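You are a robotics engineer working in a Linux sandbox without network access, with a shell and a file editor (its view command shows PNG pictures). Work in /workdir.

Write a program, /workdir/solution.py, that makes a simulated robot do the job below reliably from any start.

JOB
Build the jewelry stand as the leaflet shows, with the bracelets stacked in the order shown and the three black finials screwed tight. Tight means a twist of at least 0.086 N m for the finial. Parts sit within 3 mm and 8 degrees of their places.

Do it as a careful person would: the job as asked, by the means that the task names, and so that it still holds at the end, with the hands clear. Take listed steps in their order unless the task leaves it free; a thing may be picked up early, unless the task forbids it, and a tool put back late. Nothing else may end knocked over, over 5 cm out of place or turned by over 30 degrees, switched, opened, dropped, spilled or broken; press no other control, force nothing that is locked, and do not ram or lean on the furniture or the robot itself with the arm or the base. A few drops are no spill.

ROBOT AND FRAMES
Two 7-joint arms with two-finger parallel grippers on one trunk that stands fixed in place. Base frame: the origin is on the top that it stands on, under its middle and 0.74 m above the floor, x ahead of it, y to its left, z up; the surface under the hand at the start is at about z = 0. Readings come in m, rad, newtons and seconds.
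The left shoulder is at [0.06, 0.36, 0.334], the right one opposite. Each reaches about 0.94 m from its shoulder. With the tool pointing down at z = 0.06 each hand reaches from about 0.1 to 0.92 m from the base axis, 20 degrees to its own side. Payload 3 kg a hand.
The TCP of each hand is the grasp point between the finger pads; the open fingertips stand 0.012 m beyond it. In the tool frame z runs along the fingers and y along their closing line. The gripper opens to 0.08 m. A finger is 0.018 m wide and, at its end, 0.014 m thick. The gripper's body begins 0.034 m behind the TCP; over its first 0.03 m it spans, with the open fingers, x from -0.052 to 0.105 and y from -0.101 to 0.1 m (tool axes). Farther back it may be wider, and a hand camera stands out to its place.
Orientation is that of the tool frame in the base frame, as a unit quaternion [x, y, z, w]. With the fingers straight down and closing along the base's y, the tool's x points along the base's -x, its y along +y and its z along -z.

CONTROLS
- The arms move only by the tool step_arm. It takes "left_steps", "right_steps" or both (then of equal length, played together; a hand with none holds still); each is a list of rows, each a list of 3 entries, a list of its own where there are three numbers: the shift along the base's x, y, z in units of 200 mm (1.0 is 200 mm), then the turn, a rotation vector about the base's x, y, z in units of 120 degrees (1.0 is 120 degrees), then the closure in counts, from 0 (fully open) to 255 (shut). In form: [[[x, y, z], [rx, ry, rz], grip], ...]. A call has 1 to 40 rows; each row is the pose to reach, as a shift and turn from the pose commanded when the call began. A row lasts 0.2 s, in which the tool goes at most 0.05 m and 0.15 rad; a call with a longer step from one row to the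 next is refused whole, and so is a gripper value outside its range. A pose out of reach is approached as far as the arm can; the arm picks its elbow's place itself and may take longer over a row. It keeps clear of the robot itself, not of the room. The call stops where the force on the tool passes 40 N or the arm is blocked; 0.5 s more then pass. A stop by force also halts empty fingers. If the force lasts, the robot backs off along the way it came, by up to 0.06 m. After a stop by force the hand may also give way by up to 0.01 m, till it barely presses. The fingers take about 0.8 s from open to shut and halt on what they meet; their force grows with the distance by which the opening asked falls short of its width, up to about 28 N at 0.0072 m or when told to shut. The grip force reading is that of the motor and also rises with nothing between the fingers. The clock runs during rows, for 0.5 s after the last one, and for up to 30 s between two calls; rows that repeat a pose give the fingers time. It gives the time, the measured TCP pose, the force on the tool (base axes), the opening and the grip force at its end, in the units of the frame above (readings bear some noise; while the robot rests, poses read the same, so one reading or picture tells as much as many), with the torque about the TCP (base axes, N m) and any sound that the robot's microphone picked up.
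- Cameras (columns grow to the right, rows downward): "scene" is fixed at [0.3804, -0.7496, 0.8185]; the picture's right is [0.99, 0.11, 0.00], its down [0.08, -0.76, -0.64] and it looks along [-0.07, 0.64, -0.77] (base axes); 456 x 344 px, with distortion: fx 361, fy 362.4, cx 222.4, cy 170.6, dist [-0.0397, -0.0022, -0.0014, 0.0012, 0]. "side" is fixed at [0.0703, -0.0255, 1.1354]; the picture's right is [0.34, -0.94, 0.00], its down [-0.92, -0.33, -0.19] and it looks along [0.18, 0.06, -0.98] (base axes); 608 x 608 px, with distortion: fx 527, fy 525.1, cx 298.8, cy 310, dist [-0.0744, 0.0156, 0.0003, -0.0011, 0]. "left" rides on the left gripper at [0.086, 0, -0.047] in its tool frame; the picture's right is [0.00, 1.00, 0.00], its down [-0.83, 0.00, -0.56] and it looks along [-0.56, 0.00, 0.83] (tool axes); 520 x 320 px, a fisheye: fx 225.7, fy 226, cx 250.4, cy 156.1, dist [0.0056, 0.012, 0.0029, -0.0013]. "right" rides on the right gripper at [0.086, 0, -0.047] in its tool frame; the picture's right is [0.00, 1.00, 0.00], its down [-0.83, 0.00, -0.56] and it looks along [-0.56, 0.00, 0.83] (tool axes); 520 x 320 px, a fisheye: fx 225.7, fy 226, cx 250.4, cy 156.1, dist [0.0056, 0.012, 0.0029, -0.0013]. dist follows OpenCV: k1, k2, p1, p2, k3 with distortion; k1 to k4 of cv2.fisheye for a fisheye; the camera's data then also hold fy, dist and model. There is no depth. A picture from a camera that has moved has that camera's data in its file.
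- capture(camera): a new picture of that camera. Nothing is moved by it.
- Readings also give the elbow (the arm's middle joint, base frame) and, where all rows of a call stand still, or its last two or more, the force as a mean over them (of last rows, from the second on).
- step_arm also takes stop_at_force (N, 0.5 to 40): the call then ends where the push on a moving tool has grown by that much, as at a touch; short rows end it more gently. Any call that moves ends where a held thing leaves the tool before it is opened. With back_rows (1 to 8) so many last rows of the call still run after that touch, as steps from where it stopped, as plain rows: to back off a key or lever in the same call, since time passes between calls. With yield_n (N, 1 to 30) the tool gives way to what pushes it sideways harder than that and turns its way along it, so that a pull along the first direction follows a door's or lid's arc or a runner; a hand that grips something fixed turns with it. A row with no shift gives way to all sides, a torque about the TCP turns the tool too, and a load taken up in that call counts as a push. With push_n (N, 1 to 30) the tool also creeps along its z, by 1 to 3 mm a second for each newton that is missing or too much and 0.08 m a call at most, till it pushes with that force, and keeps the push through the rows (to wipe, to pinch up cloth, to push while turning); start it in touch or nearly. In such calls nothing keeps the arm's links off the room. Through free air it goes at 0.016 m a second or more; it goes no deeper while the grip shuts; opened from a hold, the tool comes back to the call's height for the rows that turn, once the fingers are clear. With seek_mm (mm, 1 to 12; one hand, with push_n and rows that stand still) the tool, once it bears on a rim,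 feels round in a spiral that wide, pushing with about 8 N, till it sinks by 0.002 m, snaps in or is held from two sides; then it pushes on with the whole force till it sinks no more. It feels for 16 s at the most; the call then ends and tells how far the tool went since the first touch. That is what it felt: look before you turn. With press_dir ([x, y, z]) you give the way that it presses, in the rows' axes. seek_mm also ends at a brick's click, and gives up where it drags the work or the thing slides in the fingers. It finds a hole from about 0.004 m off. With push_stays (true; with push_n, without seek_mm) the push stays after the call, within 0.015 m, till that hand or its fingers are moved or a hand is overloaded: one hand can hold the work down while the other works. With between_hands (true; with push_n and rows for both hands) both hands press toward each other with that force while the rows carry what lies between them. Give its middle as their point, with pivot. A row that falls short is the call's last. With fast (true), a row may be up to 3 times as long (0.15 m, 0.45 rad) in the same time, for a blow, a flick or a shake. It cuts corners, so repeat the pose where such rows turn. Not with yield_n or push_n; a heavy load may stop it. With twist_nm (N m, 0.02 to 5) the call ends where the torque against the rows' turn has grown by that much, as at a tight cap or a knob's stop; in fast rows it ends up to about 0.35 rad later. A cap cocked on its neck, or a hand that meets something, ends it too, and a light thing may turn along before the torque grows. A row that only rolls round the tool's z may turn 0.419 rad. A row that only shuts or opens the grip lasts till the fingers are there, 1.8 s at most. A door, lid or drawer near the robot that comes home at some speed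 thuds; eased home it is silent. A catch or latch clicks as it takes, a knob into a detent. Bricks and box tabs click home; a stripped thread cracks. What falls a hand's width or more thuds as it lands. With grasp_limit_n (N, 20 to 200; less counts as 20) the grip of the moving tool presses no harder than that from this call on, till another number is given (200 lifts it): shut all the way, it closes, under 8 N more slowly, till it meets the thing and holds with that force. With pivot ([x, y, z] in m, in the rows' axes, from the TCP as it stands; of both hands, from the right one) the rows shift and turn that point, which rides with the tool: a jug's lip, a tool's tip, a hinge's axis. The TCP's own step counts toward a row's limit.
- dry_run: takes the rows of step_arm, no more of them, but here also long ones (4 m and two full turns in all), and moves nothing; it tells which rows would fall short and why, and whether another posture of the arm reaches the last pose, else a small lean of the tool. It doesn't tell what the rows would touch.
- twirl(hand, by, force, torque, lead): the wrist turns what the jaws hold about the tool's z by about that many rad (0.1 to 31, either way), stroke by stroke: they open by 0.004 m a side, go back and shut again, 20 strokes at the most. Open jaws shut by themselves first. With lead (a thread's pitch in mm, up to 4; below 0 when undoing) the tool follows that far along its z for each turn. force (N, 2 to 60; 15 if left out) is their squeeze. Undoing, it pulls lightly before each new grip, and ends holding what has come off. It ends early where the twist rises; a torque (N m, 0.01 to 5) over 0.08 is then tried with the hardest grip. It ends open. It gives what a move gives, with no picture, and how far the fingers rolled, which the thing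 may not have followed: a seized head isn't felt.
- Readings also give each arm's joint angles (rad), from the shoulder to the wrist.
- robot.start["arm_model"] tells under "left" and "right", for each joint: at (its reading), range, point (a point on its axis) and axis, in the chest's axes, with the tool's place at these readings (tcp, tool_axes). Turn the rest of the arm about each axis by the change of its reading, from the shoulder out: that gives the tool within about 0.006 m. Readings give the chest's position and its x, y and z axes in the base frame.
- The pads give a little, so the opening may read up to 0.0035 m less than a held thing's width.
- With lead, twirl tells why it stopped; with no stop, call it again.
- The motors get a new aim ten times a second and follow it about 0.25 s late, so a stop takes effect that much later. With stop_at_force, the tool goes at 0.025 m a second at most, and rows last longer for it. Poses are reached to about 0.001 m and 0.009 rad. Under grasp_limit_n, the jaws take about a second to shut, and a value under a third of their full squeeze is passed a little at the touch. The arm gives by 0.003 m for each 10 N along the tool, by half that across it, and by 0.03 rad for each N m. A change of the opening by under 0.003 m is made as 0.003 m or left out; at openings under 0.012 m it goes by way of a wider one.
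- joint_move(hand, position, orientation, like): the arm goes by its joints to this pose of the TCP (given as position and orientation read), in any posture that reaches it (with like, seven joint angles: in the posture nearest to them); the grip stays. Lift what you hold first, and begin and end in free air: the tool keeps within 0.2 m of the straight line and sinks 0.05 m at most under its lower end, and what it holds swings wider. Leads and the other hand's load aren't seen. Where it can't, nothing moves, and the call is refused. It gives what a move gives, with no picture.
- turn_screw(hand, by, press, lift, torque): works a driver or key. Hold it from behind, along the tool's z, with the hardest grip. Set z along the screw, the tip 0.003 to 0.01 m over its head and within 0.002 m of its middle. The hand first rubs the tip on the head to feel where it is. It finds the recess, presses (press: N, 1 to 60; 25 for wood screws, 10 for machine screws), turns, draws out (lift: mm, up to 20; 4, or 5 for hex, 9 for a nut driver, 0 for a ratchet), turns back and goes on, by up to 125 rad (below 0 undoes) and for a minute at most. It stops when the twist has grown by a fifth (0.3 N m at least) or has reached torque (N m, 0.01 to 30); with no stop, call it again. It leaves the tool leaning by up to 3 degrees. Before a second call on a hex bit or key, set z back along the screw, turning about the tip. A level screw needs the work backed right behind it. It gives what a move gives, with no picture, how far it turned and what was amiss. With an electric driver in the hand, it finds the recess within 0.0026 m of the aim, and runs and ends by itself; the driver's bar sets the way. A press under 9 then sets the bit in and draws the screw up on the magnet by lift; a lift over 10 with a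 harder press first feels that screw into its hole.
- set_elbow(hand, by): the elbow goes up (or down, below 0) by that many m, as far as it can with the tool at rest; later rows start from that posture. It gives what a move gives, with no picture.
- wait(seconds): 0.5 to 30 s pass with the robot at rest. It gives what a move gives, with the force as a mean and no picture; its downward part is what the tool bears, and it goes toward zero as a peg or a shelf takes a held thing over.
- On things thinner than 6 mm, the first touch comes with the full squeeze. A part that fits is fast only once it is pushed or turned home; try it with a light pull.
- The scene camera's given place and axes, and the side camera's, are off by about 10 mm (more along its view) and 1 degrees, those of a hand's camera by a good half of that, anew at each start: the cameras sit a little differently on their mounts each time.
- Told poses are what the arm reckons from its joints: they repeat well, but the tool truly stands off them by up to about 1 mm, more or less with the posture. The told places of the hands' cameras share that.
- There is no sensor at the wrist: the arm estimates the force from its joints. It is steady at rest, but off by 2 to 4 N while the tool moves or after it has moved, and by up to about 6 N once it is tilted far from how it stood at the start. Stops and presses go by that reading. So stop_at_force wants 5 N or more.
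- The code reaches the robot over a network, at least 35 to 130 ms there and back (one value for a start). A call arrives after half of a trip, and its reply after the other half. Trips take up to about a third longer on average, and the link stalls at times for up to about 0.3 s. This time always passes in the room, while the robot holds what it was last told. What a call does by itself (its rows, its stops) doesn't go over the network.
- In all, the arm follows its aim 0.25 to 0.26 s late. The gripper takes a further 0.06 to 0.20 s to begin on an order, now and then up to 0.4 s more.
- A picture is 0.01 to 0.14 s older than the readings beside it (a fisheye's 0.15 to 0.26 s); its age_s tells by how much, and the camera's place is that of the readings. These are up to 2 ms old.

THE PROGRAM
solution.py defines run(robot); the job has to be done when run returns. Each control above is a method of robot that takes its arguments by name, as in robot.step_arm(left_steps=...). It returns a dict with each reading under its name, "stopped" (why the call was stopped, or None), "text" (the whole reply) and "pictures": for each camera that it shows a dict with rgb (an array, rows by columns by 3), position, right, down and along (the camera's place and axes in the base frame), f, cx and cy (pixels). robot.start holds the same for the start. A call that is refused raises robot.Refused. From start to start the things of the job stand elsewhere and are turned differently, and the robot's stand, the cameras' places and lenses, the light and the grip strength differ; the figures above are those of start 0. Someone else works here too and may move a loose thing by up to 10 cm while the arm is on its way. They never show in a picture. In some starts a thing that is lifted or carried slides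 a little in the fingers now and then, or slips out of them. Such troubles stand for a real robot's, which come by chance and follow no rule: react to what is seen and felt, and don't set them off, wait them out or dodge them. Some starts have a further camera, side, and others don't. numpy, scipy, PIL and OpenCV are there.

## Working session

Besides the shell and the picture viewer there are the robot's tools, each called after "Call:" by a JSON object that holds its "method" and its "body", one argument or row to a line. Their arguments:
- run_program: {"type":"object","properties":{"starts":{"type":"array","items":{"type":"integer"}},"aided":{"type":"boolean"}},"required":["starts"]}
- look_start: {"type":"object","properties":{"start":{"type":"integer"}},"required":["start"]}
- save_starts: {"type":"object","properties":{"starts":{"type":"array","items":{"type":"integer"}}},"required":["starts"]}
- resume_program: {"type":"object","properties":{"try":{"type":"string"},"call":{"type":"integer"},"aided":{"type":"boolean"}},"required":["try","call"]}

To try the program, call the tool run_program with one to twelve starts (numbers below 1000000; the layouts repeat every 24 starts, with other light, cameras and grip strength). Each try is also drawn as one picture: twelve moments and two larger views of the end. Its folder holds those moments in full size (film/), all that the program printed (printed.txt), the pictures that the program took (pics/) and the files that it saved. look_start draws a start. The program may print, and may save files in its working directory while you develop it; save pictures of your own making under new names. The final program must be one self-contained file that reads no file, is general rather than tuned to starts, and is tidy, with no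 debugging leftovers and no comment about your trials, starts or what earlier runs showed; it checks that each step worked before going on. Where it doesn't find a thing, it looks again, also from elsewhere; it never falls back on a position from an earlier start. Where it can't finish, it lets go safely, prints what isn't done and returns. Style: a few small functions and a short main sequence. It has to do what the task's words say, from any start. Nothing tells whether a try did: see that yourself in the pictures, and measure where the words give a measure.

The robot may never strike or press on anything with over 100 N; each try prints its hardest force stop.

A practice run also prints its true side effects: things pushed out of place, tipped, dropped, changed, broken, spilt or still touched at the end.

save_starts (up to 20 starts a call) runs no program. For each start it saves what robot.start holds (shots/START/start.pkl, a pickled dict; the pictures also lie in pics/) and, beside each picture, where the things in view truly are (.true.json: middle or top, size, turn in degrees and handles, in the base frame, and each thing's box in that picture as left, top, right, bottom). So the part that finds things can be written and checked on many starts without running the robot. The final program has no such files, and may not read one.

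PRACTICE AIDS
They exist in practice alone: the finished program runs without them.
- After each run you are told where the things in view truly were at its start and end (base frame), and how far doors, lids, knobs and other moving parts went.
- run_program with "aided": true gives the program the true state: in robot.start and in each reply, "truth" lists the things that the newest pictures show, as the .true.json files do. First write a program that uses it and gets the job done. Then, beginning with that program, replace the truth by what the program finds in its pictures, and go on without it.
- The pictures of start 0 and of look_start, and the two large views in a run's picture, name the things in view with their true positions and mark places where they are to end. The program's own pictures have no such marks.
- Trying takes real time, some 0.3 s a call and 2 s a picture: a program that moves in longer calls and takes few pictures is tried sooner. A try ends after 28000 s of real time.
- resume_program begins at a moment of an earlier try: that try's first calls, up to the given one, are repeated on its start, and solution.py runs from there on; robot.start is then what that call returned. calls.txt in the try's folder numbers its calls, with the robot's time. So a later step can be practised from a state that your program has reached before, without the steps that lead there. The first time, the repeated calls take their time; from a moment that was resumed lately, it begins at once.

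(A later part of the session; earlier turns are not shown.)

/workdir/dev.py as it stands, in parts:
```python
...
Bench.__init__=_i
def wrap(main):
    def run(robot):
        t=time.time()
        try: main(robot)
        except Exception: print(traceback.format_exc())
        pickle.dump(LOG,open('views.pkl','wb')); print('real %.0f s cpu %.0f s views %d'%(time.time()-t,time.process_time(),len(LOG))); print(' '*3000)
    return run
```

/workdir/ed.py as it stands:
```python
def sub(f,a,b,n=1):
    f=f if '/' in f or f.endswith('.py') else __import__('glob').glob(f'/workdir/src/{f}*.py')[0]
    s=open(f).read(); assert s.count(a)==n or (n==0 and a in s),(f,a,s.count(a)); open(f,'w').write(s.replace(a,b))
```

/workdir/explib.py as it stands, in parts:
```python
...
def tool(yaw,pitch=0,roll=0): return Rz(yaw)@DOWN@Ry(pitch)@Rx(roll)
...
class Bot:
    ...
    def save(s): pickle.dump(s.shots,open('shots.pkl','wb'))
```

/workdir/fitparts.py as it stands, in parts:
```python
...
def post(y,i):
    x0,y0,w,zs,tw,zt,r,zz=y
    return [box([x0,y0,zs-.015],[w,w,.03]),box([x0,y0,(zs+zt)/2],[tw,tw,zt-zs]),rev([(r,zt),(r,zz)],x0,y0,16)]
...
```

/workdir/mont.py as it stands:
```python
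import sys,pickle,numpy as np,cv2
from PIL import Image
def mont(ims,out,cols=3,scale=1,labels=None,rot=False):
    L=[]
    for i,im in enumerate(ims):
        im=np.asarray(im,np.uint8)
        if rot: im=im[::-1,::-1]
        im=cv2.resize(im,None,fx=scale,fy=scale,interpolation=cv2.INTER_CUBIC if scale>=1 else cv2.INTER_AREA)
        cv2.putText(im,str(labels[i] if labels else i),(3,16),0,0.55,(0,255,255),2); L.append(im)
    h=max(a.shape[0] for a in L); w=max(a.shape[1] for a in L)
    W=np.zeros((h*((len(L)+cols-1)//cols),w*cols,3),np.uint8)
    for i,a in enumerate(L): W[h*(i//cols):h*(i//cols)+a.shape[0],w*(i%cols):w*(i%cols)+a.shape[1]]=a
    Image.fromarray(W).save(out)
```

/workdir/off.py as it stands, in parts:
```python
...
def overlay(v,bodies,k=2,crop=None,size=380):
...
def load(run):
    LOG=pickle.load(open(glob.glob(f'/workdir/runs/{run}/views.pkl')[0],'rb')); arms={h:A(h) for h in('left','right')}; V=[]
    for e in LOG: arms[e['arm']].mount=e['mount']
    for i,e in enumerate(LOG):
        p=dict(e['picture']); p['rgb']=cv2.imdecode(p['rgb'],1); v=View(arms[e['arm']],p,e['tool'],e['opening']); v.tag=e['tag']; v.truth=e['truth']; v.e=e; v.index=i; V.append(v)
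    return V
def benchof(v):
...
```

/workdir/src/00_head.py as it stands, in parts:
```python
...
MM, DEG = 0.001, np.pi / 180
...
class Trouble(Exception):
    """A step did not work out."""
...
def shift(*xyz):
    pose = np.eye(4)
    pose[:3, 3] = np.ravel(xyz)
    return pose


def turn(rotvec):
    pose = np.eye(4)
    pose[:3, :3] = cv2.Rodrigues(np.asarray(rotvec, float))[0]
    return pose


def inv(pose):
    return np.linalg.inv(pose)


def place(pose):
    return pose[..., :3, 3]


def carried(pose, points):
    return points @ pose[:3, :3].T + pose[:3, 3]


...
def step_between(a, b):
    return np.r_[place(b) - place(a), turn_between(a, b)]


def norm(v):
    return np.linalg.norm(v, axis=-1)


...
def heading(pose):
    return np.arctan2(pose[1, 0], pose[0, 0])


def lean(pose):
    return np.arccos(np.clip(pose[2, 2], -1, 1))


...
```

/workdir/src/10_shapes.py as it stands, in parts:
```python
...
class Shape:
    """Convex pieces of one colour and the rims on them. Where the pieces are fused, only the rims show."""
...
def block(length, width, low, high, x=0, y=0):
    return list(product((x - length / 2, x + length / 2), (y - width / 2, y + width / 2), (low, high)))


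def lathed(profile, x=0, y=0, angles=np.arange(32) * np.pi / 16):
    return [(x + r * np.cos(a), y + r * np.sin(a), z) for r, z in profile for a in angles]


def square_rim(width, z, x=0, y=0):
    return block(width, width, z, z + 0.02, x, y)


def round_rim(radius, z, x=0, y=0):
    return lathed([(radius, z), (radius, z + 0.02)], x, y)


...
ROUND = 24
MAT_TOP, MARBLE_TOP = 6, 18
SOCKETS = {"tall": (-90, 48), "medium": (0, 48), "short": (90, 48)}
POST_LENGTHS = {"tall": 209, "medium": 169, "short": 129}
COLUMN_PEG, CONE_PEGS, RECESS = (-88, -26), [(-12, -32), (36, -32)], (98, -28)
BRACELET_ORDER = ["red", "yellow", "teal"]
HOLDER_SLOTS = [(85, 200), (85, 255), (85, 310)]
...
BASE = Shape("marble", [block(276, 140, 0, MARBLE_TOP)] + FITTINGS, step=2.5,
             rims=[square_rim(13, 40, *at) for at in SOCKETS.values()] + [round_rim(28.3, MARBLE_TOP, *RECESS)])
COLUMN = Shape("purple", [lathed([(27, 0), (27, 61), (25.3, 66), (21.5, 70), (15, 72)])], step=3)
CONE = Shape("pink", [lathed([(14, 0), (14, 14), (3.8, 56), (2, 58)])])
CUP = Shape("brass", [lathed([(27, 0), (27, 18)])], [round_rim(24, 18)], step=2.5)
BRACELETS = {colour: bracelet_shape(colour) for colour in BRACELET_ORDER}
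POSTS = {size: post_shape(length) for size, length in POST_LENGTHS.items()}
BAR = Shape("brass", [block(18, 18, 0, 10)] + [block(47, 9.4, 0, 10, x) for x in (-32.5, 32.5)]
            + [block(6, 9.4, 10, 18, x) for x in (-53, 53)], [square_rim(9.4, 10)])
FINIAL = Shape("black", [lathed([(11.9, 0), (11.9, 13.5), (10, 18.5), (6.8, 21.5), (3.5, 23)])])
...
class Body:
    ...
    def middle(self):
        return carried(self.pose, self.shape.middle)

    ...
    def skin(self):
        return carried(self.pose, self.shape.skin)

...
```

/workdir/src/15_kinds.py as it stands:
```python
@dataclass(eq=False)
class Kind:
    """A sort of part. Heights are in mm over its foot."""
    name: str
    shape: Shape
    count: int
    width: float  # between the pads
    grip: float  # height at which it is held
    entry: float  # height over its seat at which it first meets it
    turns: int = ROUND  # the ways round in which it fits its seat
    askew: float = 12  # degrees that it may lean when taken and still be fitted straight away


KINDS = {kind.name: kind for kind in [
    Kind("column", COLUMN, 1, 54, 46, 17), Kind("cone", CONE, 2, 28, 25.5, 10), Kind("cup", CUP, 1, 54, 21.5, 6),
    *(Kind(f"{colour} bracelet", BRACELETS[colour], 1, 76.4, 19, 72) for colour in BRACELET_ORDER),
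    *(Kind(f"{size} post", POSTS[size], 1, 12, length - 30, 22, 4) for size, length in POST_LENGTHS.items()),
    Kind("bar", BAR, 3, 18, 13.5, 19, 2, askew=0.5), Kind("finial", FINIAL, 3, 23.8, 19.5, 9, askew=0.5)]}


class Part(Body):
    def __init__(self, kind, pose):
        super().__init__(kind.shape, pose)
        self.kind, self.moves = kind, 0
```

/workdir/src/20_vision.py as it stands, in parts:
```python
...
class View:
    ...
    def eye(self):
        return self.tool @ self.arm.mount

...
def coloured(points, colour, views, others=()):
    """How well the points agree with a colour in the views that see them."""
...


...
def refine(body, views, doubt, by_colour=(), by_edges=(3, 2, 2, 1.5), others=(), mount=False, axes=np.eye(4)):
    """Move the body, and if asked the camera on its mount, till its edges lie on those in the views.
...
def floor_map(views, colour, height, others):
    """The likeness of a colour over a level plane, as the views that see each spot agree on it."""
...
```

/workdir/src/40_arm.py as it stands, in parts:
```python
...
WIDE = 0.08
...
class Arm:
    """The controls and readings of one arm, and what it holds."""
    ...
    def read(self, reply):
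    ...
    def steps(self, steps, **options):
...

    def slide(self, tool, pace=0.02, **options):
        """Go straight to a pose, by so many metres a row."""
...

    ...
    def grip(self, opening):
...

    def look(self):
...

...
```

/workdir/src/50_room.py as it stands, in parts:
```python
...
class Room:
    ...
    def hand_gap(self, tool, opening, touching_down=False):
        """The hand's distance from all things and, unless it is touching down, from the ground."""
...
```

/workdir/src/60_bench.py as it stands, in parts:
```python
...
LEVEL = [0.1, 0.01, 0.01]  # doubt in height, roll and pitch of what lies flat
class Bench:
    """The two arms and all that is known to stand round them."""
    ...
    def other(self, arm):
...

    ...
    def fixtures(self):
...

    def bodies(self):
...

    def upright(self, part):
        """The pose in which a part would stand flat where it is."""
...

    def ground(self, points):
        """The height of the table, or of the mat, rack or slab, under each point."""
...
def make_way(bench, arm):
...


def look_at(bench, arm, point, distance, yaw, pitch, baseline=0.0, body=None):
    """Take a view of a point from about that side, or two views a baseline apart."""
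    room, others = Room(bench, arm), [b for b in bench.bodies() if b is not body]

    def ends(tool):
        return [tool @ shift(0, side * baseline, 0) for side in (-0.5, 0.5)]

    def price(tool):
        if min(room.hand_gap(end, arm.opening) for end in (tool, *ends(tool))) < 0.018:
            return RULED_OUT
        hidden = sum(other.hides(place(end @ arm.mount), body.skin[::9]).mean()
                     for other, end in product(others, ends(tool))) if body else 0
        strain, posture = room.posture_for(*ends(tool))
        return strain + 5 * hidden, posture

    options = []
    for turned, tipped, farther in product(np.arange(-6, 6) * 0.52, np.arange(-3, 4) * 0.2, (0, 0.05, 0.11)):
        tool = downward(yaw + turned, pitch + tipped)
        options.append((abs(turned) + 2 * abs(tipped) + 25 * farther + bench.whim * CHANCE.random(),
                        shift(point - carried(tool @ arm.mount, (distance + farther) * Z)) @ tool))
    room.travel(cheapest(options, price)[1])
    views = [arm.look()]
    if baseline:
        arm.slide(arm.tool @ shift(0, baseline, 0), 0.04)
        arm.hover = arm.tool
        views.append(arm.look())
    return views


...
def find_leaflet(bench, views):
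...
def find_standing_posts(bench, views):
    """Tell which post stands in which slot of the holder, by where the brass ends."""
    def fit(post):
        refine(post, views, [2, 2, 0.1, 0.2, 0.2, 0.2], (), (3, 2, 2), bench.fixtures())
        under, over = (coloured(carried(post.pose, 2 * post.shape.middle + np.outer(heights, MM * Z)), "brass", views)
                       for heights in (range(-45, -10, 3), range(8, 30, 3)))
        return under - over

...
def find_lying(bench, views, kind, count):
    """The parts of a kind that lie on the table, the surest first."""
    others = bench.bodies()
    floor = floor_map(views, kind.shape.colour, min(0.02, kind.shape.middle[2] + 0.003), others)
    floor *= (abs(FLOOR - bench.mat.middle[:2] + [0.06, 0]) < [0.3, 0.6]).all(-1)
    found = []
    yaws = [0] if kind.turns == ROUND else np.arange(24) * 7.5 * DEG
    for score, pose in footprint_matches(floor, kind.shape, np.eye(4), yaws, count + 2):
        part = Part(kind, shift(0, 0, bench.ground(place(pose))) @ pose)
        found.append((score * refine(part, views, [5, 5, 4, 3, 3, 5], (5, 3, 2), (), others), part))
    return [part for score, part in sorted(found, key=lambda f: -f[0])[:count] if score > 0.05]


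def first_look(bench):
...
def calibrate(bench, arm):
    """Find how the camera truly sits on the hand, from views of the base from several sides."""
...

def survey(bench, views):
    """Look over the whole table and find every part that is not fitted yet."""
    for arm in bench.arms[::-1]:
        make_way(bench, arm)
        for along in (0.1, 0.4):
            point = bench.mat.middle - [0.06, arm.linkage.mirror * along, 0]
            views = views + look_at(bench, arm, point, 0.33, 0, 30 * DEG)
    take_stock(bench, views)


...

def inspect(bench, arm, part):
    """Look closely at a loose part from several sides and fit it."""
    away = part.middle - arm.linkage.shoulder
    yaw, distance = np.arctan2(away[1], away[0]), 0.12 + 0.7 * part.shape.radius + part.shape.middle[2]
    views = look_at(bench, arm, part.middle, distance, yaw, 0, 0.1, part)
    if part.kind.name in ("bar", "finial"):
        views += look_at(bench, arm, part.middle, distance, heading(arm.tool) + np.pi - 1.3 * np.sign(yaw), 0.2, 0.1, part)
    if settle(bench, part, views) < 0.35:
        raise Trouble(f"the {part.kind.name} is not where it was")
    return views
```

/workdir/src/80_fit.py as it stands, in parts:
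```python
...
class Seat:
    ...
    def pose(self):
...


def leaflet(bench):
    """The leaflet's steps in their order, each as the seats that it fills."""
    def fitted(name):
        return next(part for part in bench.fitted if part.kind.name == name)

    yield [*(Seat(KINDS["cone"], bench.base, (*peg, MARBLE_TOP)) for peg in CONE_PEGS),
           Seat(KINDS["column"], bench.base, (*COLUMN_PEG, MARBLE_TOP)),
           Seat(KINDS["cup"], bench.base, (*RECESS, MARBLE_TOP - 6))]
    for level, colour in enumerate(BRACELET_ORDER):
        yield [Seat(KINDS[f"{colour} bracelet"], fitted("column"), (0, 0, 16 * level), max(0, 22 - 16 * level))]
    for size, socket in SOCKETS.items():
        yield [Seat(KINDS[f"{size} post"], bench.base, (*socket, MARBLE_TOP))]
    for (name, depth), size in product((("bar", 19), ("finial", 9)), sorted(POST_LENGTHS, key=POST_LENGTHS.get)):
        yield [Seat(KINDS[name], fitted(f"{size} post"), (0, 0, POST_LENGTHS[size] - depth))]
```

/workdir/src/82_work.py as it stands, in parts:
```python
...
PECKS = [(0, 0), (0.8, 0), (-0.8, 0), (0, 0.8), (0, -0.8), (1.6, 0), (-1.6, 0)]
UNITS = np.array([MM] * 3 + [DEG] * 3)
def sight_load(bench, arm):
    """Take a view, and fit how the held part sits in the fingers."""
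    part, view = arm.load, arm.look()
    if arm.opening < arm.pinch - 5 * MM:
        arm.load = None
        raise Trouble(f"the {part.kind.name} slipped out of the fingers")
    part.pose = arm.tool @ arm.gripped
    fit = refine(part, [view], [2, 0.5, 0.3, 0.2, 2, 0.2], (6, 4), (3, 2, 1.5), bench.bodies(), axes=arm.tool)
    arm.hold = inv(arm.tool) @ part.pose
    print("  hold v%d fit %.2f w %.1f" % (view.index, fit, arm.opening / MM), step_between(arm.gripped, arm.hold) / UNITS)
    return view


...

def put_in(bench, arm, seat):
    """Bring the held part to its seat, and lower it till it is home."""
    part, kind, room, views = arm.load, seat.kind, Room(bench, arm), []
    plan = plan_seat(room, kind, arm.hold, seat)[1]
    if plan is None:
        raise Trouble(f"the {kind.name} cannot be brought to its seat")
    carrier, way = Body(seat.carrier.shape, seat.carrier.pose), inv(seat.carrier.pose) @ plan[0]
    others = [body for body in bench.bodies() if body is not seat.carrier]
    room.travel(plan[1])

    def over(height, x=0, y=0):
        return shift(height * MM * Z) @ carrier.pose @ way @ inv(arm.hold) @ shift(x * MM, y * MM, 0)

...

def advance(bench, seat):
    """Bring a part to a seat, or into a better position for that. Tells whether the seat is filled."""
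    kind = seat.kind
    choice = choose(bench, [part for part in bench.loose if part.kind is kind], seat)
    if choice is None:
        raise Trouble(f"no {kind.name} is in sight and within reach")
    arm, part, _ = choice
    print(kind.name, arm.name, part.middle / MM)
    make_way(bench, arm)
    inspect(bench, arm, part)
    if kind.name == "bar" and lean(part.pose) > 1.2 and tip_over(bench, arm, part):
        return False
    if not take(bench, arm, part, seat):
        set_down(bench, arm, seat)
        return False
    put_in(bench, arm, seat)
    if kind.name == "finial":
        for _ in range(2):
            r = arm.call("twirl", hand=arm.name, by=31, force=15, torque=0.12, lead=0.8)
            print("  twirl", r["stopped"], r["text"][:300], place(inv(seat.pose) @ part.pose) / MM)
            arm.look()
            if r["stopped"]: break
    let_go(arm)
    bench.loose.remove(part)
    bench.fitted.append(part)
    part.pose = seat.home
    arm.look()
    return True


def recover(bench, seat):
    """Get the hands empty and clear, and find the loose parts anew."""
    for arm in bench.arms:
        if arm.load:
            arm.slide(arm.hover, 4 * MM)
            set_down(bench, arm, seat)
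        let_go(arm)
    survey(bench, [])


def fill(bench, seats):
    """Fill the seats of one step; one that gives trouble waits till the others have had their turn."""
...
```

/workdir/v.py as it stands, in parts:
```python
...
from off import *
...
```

View /tmp/b.png

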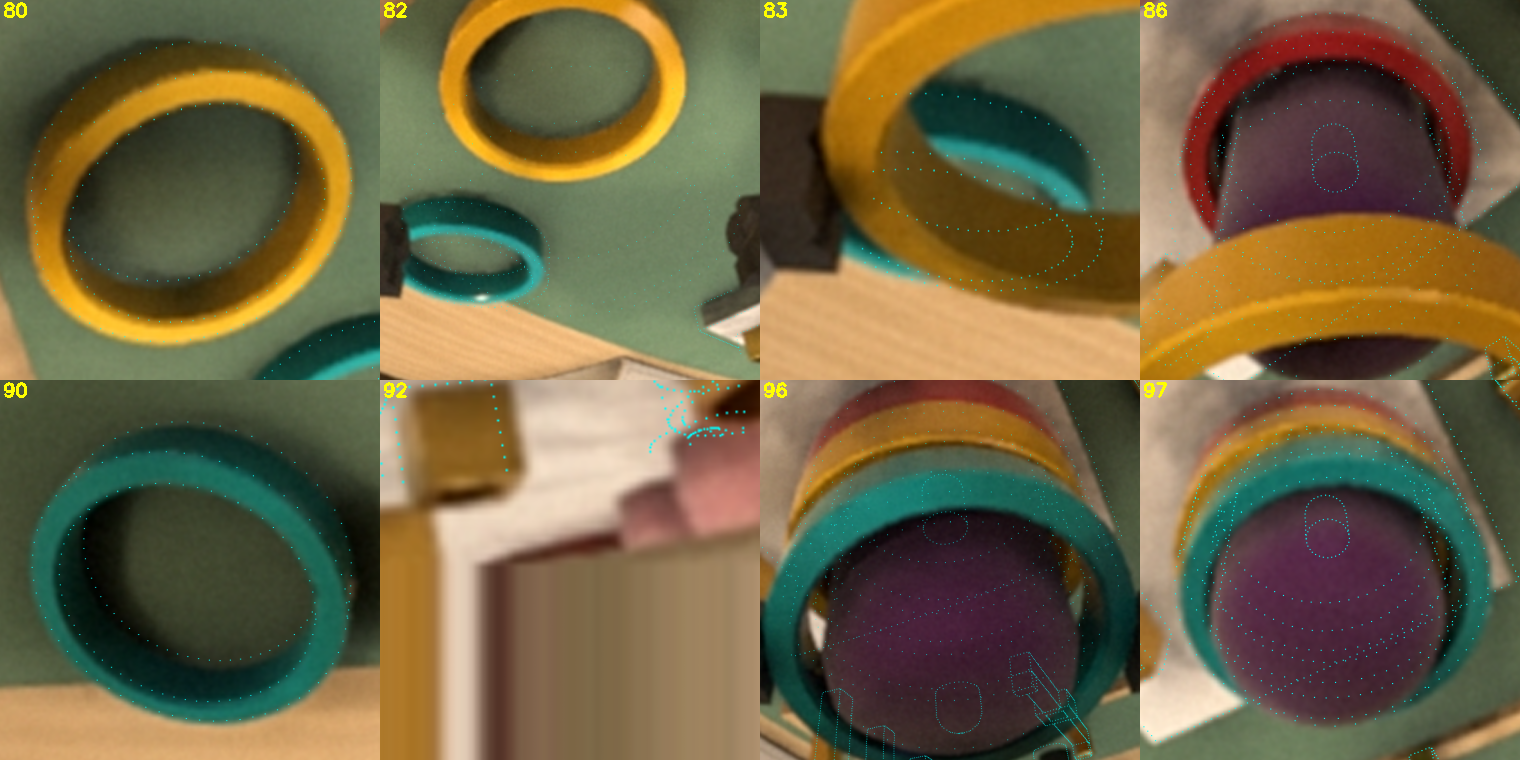

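View /tmp/a.png

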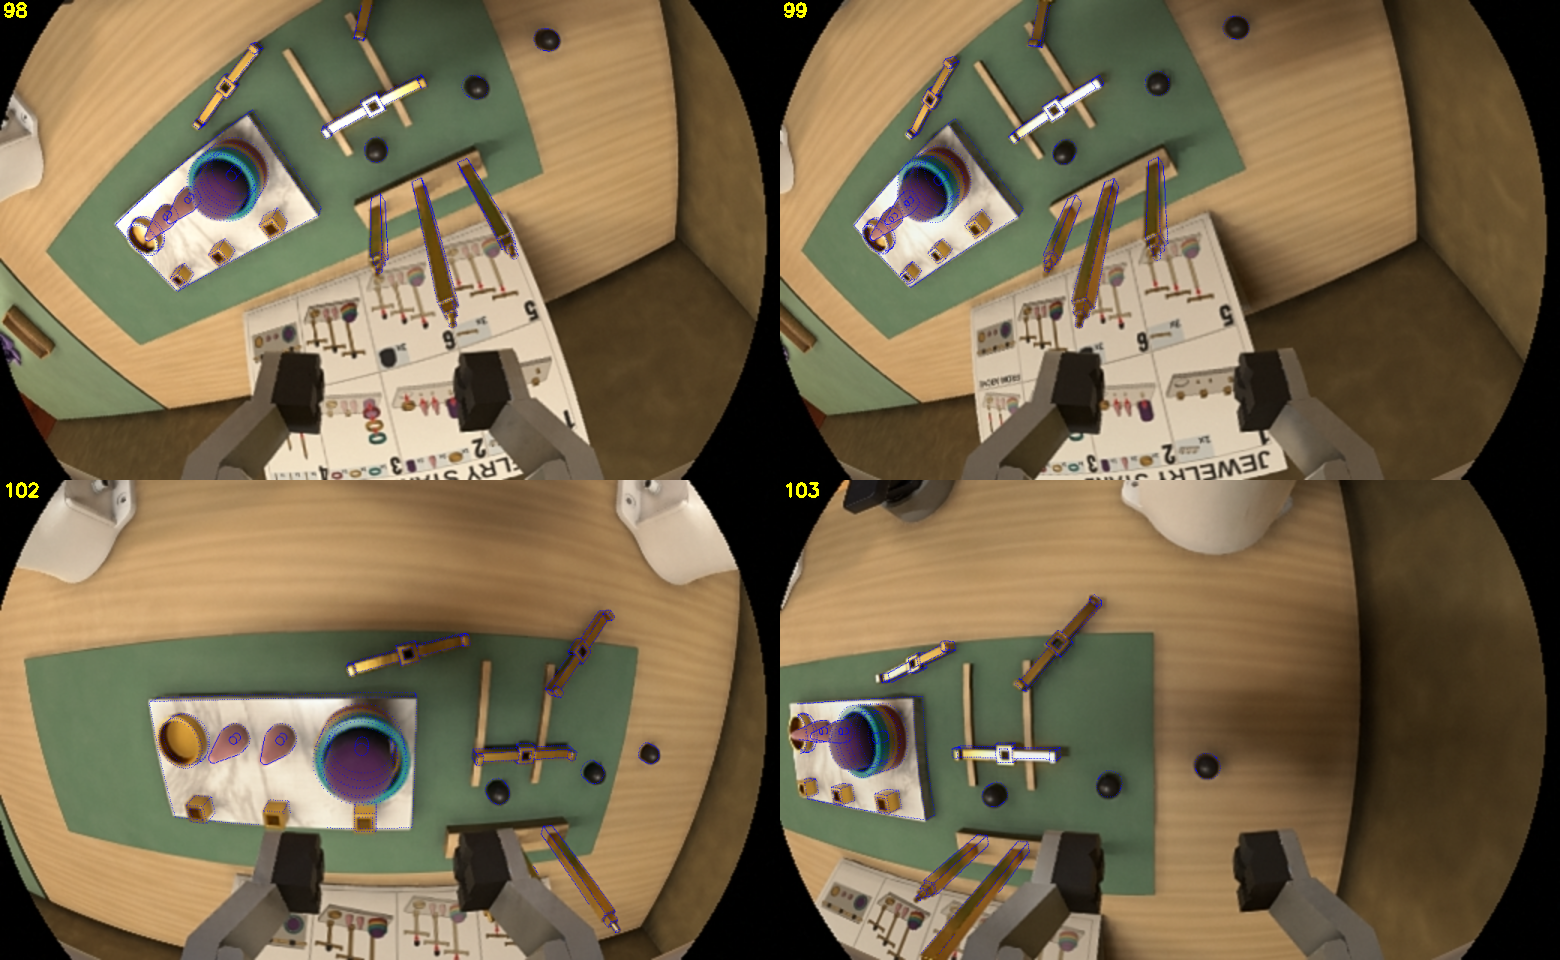

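```bash
cd /workdir && cat > dims.py <<'EOF'
# dims.py KIND RUNGLOB : Gauss-Newton on shape parameters over many grasps
from off import *
import copy
np.set_printoptions(precision=2)
def sets(name,pat):
    S=[]
    for run in sorted(sum([glob.glob('runs/'+p) for p in pat.split(',')],[])):
        try: V=load(run[5:])
        except Exception: continue
        n=0
        for i,v in enumerate(V):
            if v.e['hold'] is None or i<16 or V[i-1].opening<v.opening+.002: continue
            b=benchof(V[i-1]); p=min(b.loose,key=lambda p:norm(place(p.pose@inv(v.e['hold']))-place(v.tool)))
            if name not in p.kind.name or norm(place(p.pose@inv(v.e['hold']))-place(v.tool))>.065 or n>3: continue
            w=copy.copy(v); w.tool=p.pose@inv(v.e['hold']); n+=1
            S.append((p,[V[j] for j in range(i-3,i)],w,[o for o in b.bodies() if o is not p]))
    return S
M={'cone':([14,14,3.8,56,2],lambda a:Shape("pink",[lathed([(a[0],0),(a[0],a[1]),(a[2],a[3]),(a[4],58)])]),[.3,1,.3,.05,.1]),
 'column':([27,61,25.3,21.5,15],lambda a:Shape("purple",[lathed([(a[0],0),(a[0],a[1]),(a[2],66),(a[3],70),(a[4],72)])],step=3),[.3,1,.3,.3,.3]),
 'cup':([27,24,18],lambda a:Shape("brass",[lathed([(a[0],0),(a[0],a[2])])],[round_rim(a[1],a[2])],step=2.5),[.3]*3),
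 'bracelet':([38.2,31,16,1,1.5],lambda a:(lambda s:Shape('red',[lathed(s,angles=np.array([k,k+1])*np.pi/16) for k in range(32)],[lathed(s),round_rim(a[1],0),round_rim(a[1],a[2])],step=3,fused=True))([(a[1],0),(a[0]-a[3],0),(a[0],a[4]),(a[0],a[2]-a[4]),(a[0]-a[3],a[2]),(a[1],a[2])]),[.3]*5),
 'finial':([11.9,13.5,10,6.8,3.5,23],lambda a:Shape("black",[lathed([(a[0],0),(a[0],a[1]),(a[2],18.5),(a[3],21.5),(a[4],a[5])])]),[.2,.5,.2,.3,.3,.2]),
 'bar':([18,9.4,56,6,18,9.4,10],lambda a:Shape("brass",[block(a[0],a[0],0,a[6])]+[block(a[2]-a[0]/2,a[1],0,a[6],s*(a[2]+a[0]/2)/2) for s in(-1,1)]+[block(a[3],a[1],a[6],a[4],s*(a[2]-a[3]/2)) for s in(-1,1)],[square_rim(a[5],a[6])]),[.3]*7)}
if __name__=='__main__':
    name=sys.argv[1]; S=sets(name,sys.argv[2])[:10]; a,make,d=M[name]; a=np.array(a,float); d=np.array(d)
    def score(a,show=False):
        sh=make(a); tot=[]
        for p,V,w,o in S:
            b=Body(sh,p.pose); f=refine(b,V,[3,3,2,1,1,3],(),(3,2,1.5),o); h=Body(sh,b.pose); g=refine(h,[w],[3,1,3,.3,2,.3],(),(5,3,2,1.5),axes=w.tool); tot.append((f,g))
            if show: print('%.2f %.2f'%(f,g),step_between(p.pose,b.pose)/UNITS,step_between(inv(w.tool)@b.pose,inv(w.tool)@h.pose)/UNITS)
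        return np.mean(tot)
    best=score(a); print(len(S),best)
    for it in range(6):
        moved=0
        for k in range(len(a)):
            for s in(1,-1):
                c=a.copy(); c[k]+=s*d[k]; v=score(c)
                if v>best+.001: best,a,moved=v,c,1; break
        if not moved: d=d/2
    print(best,a); score(a,True)
EOF
(python3 dims.py bracelet '012*' > /tmp/1.txt &  python3 dims.py cone '008*,012*' > /tmp/2.txt; python3 dims.py column '008*,011*,012*' >>/tmp/2.txt;  python3 dims.py cup '008*,012*,011_start1' >>/tmp/2.txt; wait); cat /tmp/1.txt /tmp/2.txt | tr -s ' '
```

```text
8 0.6260120738875158
0.7294840711475998 [38.05 31.75 16. 0.85 0.9 ]
0.63 0.67 [ 0.35 0.63 0.17 0.93 -2.33 -0.01] [-0.32 0.2 -0.01 -0.1 -1.5 -0.07]
0.68 0.86 [-0.04 -0.01 1.11 0.9 0.05 0.71] [ 1.35 0.32 -0.57 -0.41 0.52 -0. ]
0.77 0.85 [ 0.32 1.72 1.67 -0.23 0.39 0.53] [ 0.81 0.1 -0.92 -0.15 0.13 -0. ]
0.67 0.87 [-0.26 -0.11 1.96 -0.22 -0.02 0.53] [ 0.68 0.32 0. -0.01 0.25 -0. ]
0.57 0.80 [0.34 0.12 0.81 0.19 0.22 0.41] [ 0.57 -0.62 -0.8 0.15 0.14 -0.06]
0.59 0.85 [-0.14 0.38 1.32 0.18 0.14 -0.22] [ 0.89 -0.57 -0.89 0.09 0.15 0. ]
0.54 0.90 [-0.3 0.79 1.01 0.26 0.77 -0.46] [ 1.07 0.24 -1.12 0.04 0.64 -0. ]
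0.65 0.77 [-0.04 -0.01 1.5 1.21 -0.23 0.04] [ 0.7 -0.22 -0.38 0.01 0.37 0.01]
7 0.8457492618432149
0.8546860287857986 [14. 14. 4.1 56. 2. ]
0.77 0.92 [ 0. 0.02 0.11 0.06 -0.26 -0.06] [ 0.46 -0.3 -0.61 -0. -0.02 -0. ]
0.82 0.95 [-0.03 -0.06 -0.07 0.07 -0.1 -0.14] [ 1. -0.3 -0.67 0.04 -0.3 0. ]
0.81 0.86 [ 0.29 0.08 -0.91 0. -0.08 0.2 ] [ 0.2 -0.12 -0.27 -0.06 -0.22 -0. ]
0.79 0.94 [-0.64 0.1 0.61 -0.02 0.19 0.21] [ 0.2 -0.82 -0.69 0.03 0.01 -0. ]
0.77 0.94 [ 0.11 0.09 0.43 -0.05 -0.07 -0.14] [-0.03 -0.17 -0.19 -0.02 -0.06 0. ]
0.76 0.86 [ 0.08 -0.18 0.66 -0.15 -0.03 -0.04] [ 0.48 -0.32 -0.66 0.07 -0.32 -0. ]
0.88 0.90 [-0.62 0.03 2.27 0.01 0.2 0.1 ] [-0.05 -0.57 0.03 0.09 -0.24 0. ]
5 0.7451804906779018
0.8396815555112569 [27. 58. 24.7 20.3 15. ]
0.84 0.87 [ 0.01 -0.3 0.79 -0.24 0.1 0.44] [ 0.18 0.09 -0.44 -0. -0.19 -0. ]
0.86 0.92 [-0.14 -0.04 1.32 -0.18 0.02 -0.81] [-0.47 0.17 0.11 -0.01 -0.14 -0. ]
0.78 0.83 [-0.1 -0.29 0.36 -0.28 0.17 0.71] [ 0.2 -0.3 -1.15 -0.05 0.42 -0. ]
0.78 0.88 [ 0.48 0.41 0.05 -0.01 0.19 0.83] [ 0.4 -0.41 -0.58 -0.15 -0.05 0. ]
0.73 0.91 [ 0.62 0.09 1.04 -0.17 -0.03 -0.72] [ 0.08 -0.65 -0.68 0.04 0.2 -0. ]
8 0.6750956412422306
0.7661666655953863 [27. 23.4 16.8]
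0.40 0.25 [-0.2 0.46 -0.04 -0.33 -0.44 0.24] [-0.8 -0.35 0.33 0.01 0.23 0. ]
0.66 0.86 [-0.27 -0.03 1.31 0.15 -0.41 -0.11] [ 0.4 0. -0.5 0.08 0.08 0. ]
0.83 0.94 [-1.03 -0.64 2.28 -0.1 0.16 -0.26] [-0.25 0.84 -0.44 -0.01 -0.01 -0. ]
0.82 0.86 [-0.6 -0.65 2.28 -0.24 -0.04 -0.12] [ 0.5 -0.11 -0.36 0.04 0.04 0. ]
0.80 0.87 [-0.81 -0.41 2.39 0. 0.01 -0.02] [ 0.23 0.66 -0.56 0.05 0.05 -0. ]
0.90 0.91 [-1. -0.34 2.64 -0.06 0. 0.05] [-0.01 0.73 -0.18 -0.08 0.29 0. ]
0.70 0.93 [-0.27 0.17 2.08 -0.24 0.25 0.38] [-0.1 -0.15 -0.11 -0.1 -0.17 0. ]
0.63 0.90 [-0.94 -0.59 2.33 0.21 -0.32 0.05] [ 0.33 -0.02 -0.62 0.06 0.07 -0. ]
```

```bash
cd /workdir && python3 - <<'EOF'
from ed import sub
sub('10','section = [(31, 0), (38.2, 0), (38.2, 16), (31, 16)]','section = [(31.7, 0), (37.2, 0), (38, 0.9), (38, 15.1), (37.2, 16), (31.7, 16)]')
sub('10','round_rim(31, 0), round_rim(31, 16)','round_rim(31.7, 0), round_rim(31.7, 16)')
sub('10','(27, 61), (25.3, 66), (21.5, 70), (15, 72)','(27, 58), (24.7, 66), (20.3, 70), (15, 72)')
sub('10','(3.8, 56)','(4.1, 56)')
sub('10','[lathed([(27, 0), (27, 18)])], [round_rim(24, 18)]','[lathed([(25.8, 0), (27, 1.2), (27, 18)])], [round_rim(23.4, 18)]')
EOF
cat > t5.py <<'EOF'
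from off import *
from PIL import Image
np.set_printoptions(precision=2)
ims=[]
for run,I in (('008_start4',(16,17,25,26)),('012_start11',(98,99))):
    V=load(run); b=benchof(V[I[0]]); W=[V[i] for i in I]
    for p in b.loose:
        if p.kind.turns==4:
            P=p.pose; f=refine(p,W,[3,3,2,.5,.5,3],(),(3,2,2,1.5),b.bodies()); print(p.kind.name,f,step_between(P,p.pose)/UNITS)
            if 'tall' in p.kind.name or run<'01':
              top=Body(FINIAL,p.pose@shift(0,0,p.shape.middle[2]*2-.028))
              for v in W[-2:]: ims.append(overlay(v,[p],8,top))
Image.fromarray(np.vstack([np.hstack(ims[i:i+4]) for i in range(0,8,4)])).save('/tmp/a.png')
EOF
python3 t5.py; python3 v.py 012_start1 77,78,90,91 full,next; cp /tmp/a.png /tmp/b.png; python3 t5.py >/dev/null
```

```text
tall post 0.5509969610283453 [ 0.97  0.52  0.47 -0.07 -0.26  1.14]
medium post 0.6648683084340534 [ 0.19  0.95  0.85 -0.1  -0.21 -0.36]
short post 0.5518450545439659 [ 0.29 -1.74  1.14 -0.5   0.05 -2.45]
tall post 0.7491142428797584 [-0.12 -0.12  0.92 -0.08 -0.21 -4.93]
medium post 0.7663501485682707 [-1.97 -1.31  0.75 -0.03  0.07  0.61]
short post 0.65160049888643 [ 2.66 -3.39 -0.12  0.06  0.1   0.13]
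```

View /tmp/a.png

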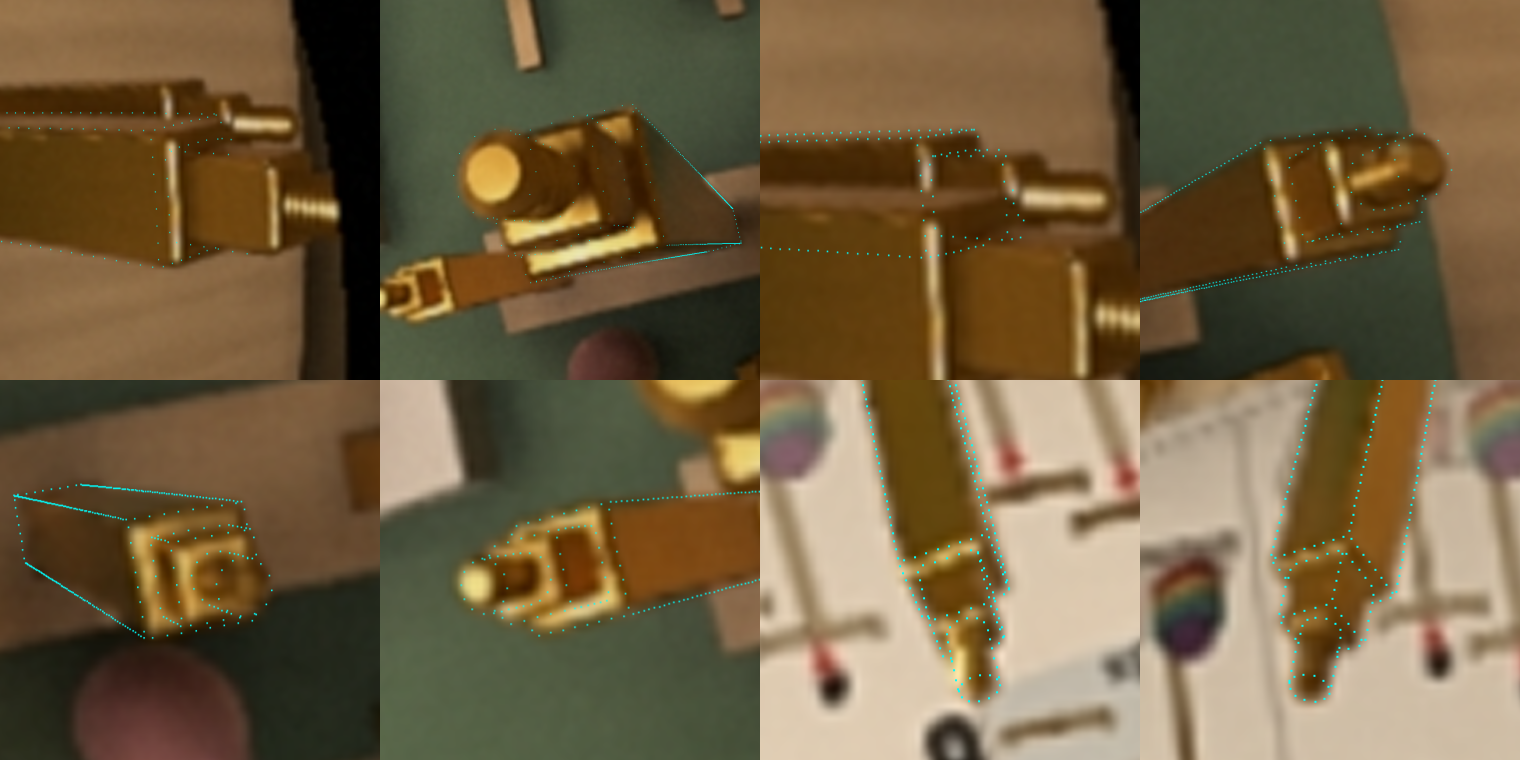

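View /tmp/b.png

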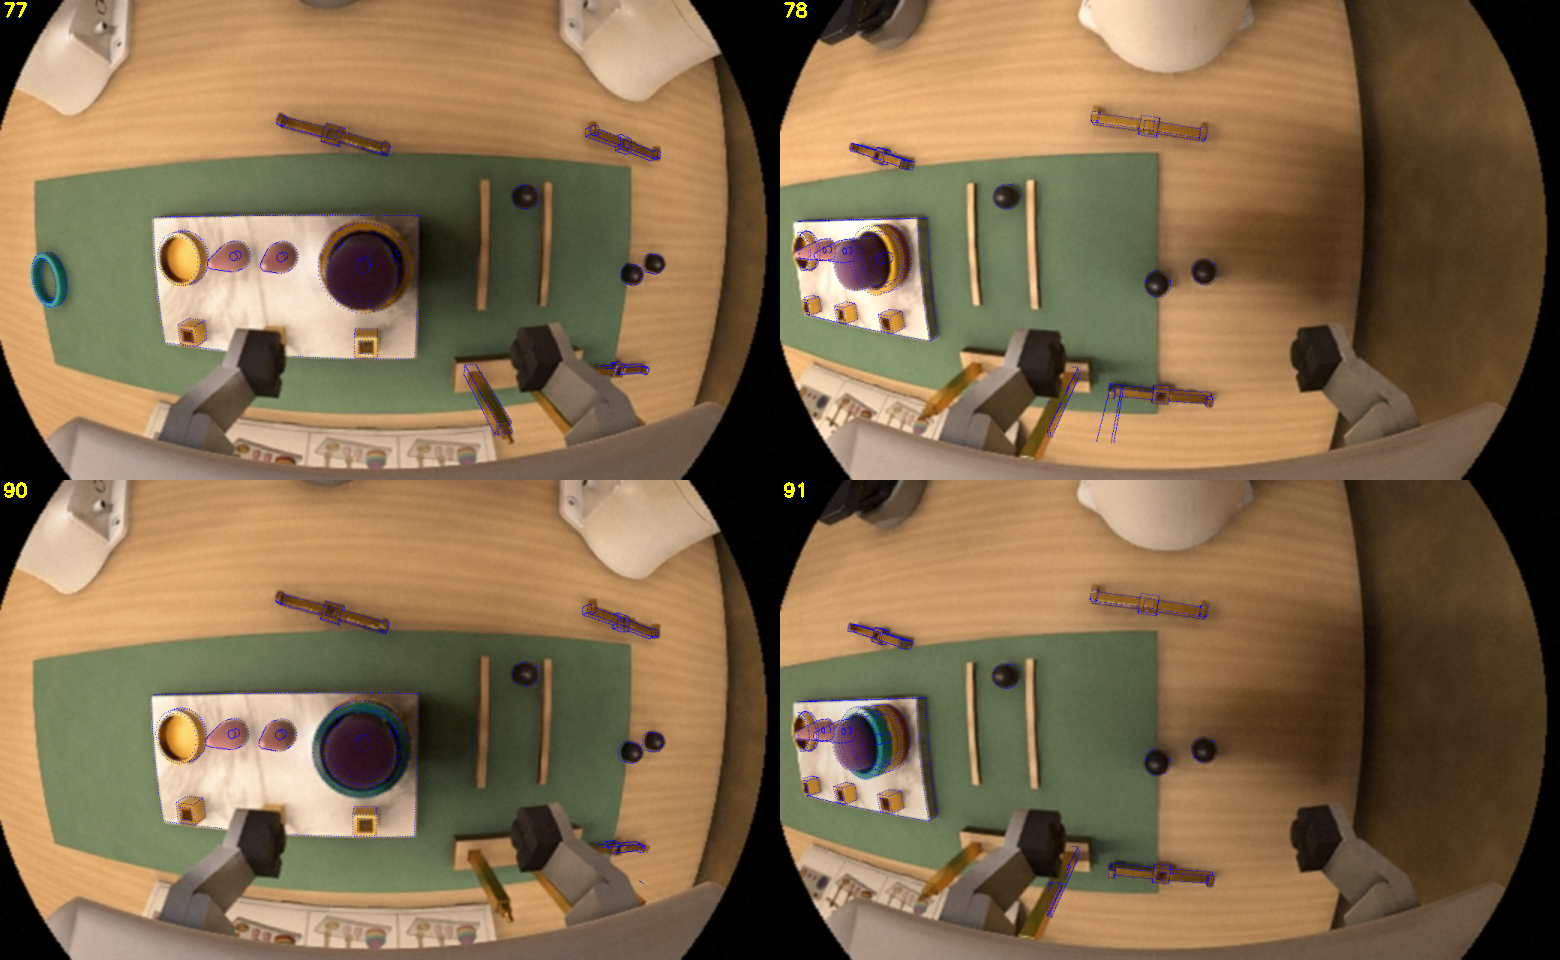

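```bash
cd /workdir
python3 - <<'EOF'
from ed import sub
sub('10','{"tall": 209, "medium": 169, "short": 129}','{"tall": 210, "medium": 170, "short": 130}')
s=open('src/60_bench.py').read()
i=s.index('def survey(bench, views):')
s=s[:i]+'''def look_around(bench):
    """Views of the whole table, and of the holder from its side."""
    views = []
    for arm in bench.arms[::-1]:
        make_way(bench, arm)
        for along in (0.1, 0.4):
            views += look_at(bench, arm, bench.mat.middle - [0.06, arm.linkage.mirror * along, 0], 0.33, 0, 30 * DEG)
    return views + look_at(bench, arm, carried(bench.mat.pose, np.r_[HOLDER_SLOTS[1], 110] * MM), 0.3, 0, 0, 0.1)


def take_stock(bench, views):
    """Find every part that is not fitted yet."""
    bench.loose = find_standing_posts(bench, views)
    for kind in KINDS.values():
        missing = kind.count - sum(part.kind is kind for part in bench.fitted + bench.loose)
        if missing > 0:
            bench.loose += find_lying(bench, views, kind, missing)


def get_bearings(bench):
    first_look(bench)
    views = [view for arm in bench.arms for view in calibrate(bench, arm)]
    refine(bench.mat, views, [10, 10, *LEVEL, 2], (8, 6, 4), (), bench.bodies())
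    views += look_around(bench)
    refine(bench.mat, views, [10, 10, *LEVEL, 2], (6, 4, 3), (), bench.bodies())
    find_leaflet(bench, views)
    take_stock(bench, views)


def rests(part):
    """The turns in which a part may have come to rest."""
    if part.kind.turns == 4:
        now = shift(-place(part.pose)) @ part.pose
        return [now, turn(np.pi * Z) @ now]
    if part.kind.name == "bar":
        tilts = [angle * DEG * X for angle in (30, -30, 90, -90, 180)]
    else:
        angles = {"finial": (30, 90), "cone": (100,), "column": (90,)}.get(part.kind.name, ())
        tilts = [angle * DEG * turn(k * np.pi / 4 * Z)[:3, 0] for angle, k in product(angles, range(8))]
    return [turn(heading(part.pose) * Z) @ turn(tilt) for tilt in [0 * X] + tilts]


def settle(bench, part, views):
    """Fit a part closely, trying each way in which it may rest. Gives the share of its edges found."""
    fits, others = [], [body for body in bench.bodies() if body is not part]
    if part.kind.turns == 4 and lean(part.pose) < 0.3:
        return refine(part, views, [3, 3, 1, 0.5, 0.5, 3], (), (4, 3, 2, 1.5), others)
    for rest in rests(part):
        body = Body(part.shape, shift(part.middle) @ rest @ shift(-part.shape.middle))
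        refine(body, views, [10, 10, 6, 2, 2, 6], (12, 7), (), others)
        fit = refine(body, views, [5, 5, 5, 12, 12, 8], (4, 3), (2, 2, 1.5), others)
        sunk = np.percentile(bench.ground(body.skin) - body.skin[:, 2], 98) - 2 * MM
        fits.append((fit - 30 * max(0, sunk) - 0.02 * lean(body.pose), body.pose))
    fit, part.pose = max(fits, key=lambda f: f[0])
    flat = Body(part.shape, bench.upright(part))
    print("  settle v%d fit %.2f lean %.1f off flat %.1f" % (views[0].index, fit, lean(part.pose) / DEG, norm(flat.skin - part.skin).max() / MM), part.middle / MM)
    if norm(flat.skin - part.skin).max() < 4 * MM:
        refine(flat, views, [3, 3, *LEVEL, 3], (), (2, 1.5), others)
        part.pose = flat.pose
    return fit


'''+s[s.index('def inspect(bench'):]
open('src/60_bench.py','w').write(s)
sub('60','''    floor = floor_map(views, kind.shape.colour, min(0.02, kind.shape.middle[2] + 0.003), others)''','''    rest = turn(np.pi / 2 * Y * (kind.turns == 4))
    floor = floor_map(views, kind.shape.colour, min(0.02, np.ptp(carried(rest, kind.shape.skin)[:, 2]) / 2 + 0.003), others)''')
sub('60','''kind.shape, np.eye(4), yaws, count + 2):
        part = Part(kind, shift(0, 0, bench.ground(place(pose))) @ pose)''','''kind.shape, rest, yaws, count + 2):
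        part = Part(kind, shift(0, 0, bench.ground(carried(pose, kind.shape.middle))) @ pose)''')
sub('60','''    views = [arm.look()]
    if baseline:''','''    if arm.closure:
        arm.grip(WIDE)
    views = [arm.look()]
    if baseline:''')
sub('60','room.hand_gap(end, arm.opening)','room.hand_gap(end, WIDE)')
sub('60','''        refine(post, views, [2, 2, 0.1, 0.2, 0.2, 0.2], (), (3, 2, 2), bench.fixtures())
        under, over = (coloured(carried(post.pose, 2 * post.shape.middle + np.outer(heights, MM * Z)), "brass", views)
                       for heights in (range(-45, -10, 3), range(8, 30, 3)))''','''        under, over = (coloured(carried(post.pose, 2 * post.shape.middle + np.outer(heights, MM * Z)), "brass", views)
                       for heights in (range(-45, -10, 3), range(8, 30, 3)))''')
sub('82','    survey(bench, [])','    take_stock(bench, look_around(bench))')
sub('15','''    turns: int = ROUND''','''    snug: float  # height over its seat from which on it must be in line with it
    turns: int = ROUND''')
s=open('src/15_kinds.py').read()
i=s.index('KINDS = '); j=s.index('class Part')
s=s[:i]+'''KINDS = {kind.name: kind for kind in [
    Kind("column", COLUMN, 1, 54, 46, 17, 17),
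    Kind("cone", CONE, 2, 28, 25.5, 10, 10),
    Kind("cup", CUP, 1, 54, 21.5, 6, 6),
    *(Kind(f"{colour} bracelet", BRACELETS[colour], 1, 76, 21, 72, 6) for colour in BRACELET_ORDER),
    *(Kind(f"{size} post", POSTS[size], 1, 12, length - 30, 22, 22, 4) for size, length in POST_LENGTHS.items()),
    Kind("bar", BAR, 3, 18, 13.5, 19, 10, 2, askew=0.5),
    Kind("finial", FINIAL, 3, 23.8, 19.5, 9, 9, askew=0.5)]}


'''+s[j:]
open('src/15_kinds.py','w').write(s)
s=open('src/82_work.py').read()
i=s.index('    def over(height'); j=s.index('def advance')
s=s[:i]+'''    for height in (kind.entry + 10 - seat.short, kind.snug + 4, None):
        views.append(sight_load(bench, arm))
        carrier.pose = seat.carrier.pose
        fit = refine(carrier, views, [2, 2, 1, 0.01, 0.01, 0.1 if carrier.shape is BASE else 2], (), (4, 3, 2, 1.5), others)
        print("  seat fit %.2f" % fit, step_between(seat.carrier.pose @ way, carrier.pose @ way) / UNITS)
        if height:
            lower(arm, shift(height * MM * Z) @ carrier.pose @ way, 3 * MM)
    for x, y in PECKS:
        goal = shift(arm.tool[:3, :2] @ [x, y] * [MM, MM, 0]) @ carrier.pose @ way
        if x or y:
            arm.slide(shift(((goal - part.pose)[2, 3] + (kind.snug + 8) * MM) * Z) @ arm.tool, 3 * MM)
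            lower(arm, shift((kind.snug + 4) * MM * Z) @ goal, 2 * MM)
        r = lower(arm, shift(-4 * MM * (not seat.short) * Z) @ goal, 1.2 * MM)
        left = (part.pose - goal)[2, 3] / MM
        print("  peck", x, y, "left %.1f" % left, arm.force, r["stopped"] and r["stopped"][:20], step_between(goal, part.pose) / UNITS)
        arm.look()
        if left < kind.snug / 3 or kind.name == "finial":
            arm.hover = shift((arm.hover - arm.tool)[2, 3] * Z) @ arm.tool
            return
    raise Trouble(f"the {kind.name} does not go in")


'''+s[j:]
s=s.replace('def put_in(','''def lower(arm, goal, pace):
    """Bring the held part in line with a pose at once, and down to it by and by or till it touches."""
    step = step_between(arm.load.pose, goal)
    if norm(step[3:]) > 0.8 * DEG:
        step = step_between(arm.tool, goal @ inv(arm.hold))
    else:
        step[3:] = 0
    shares = np.linspace(0, 1, min(41, int(abs(step[2]) / pace) + 2))[1:]
    return arm.steps([step * [1, 1, share, 1, 1, 1] for share in shares], stop_at_force=7)


def put_in(''').replace('[2, 0.5, 0.3, 0.2, 2, 0.2], (6, 4), (3, 2, 1.5)','[3, 0.5, 2, 0.2, 2, 0.2], (), (6, 4, 3, 2, 1.5)')
open('src/82_work.py','w').write(s)
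sub('80','fitted("column"), (0, 0, 16 * level), max(0, 22 - 16 * level))','bench.base, (*COLUMN_PEG, MARBLE_TOP + 16 * level), max(0, 22 - 16 * level))')
sub('dev.py','def wrap(main):','''_swing=Arm.swing
def _s(self,q):
    a=self.joints
    try: _swing(self,q)
    except Trouble: print('!!swing',self.name,a,q,B[0].other(self).joints); raise
Arm.swing=_s
def wrap(main):''')
EOF
cat > e3.py <<'EOF'
@wrap
def run(robot):
    bench=Bench(robot); TAG[0]='cal'; get_bearings(bench)
    for seats in leaflet(bench):
        if seats[0].kind.turns==ROUND and seats[0].kind.name!='finial': continue
        TAG[0]=seats[0].kind.name; fill(bench,seats)
EOF
./build.sh dev.py e3.py
```

```text
1434 solution.py
```

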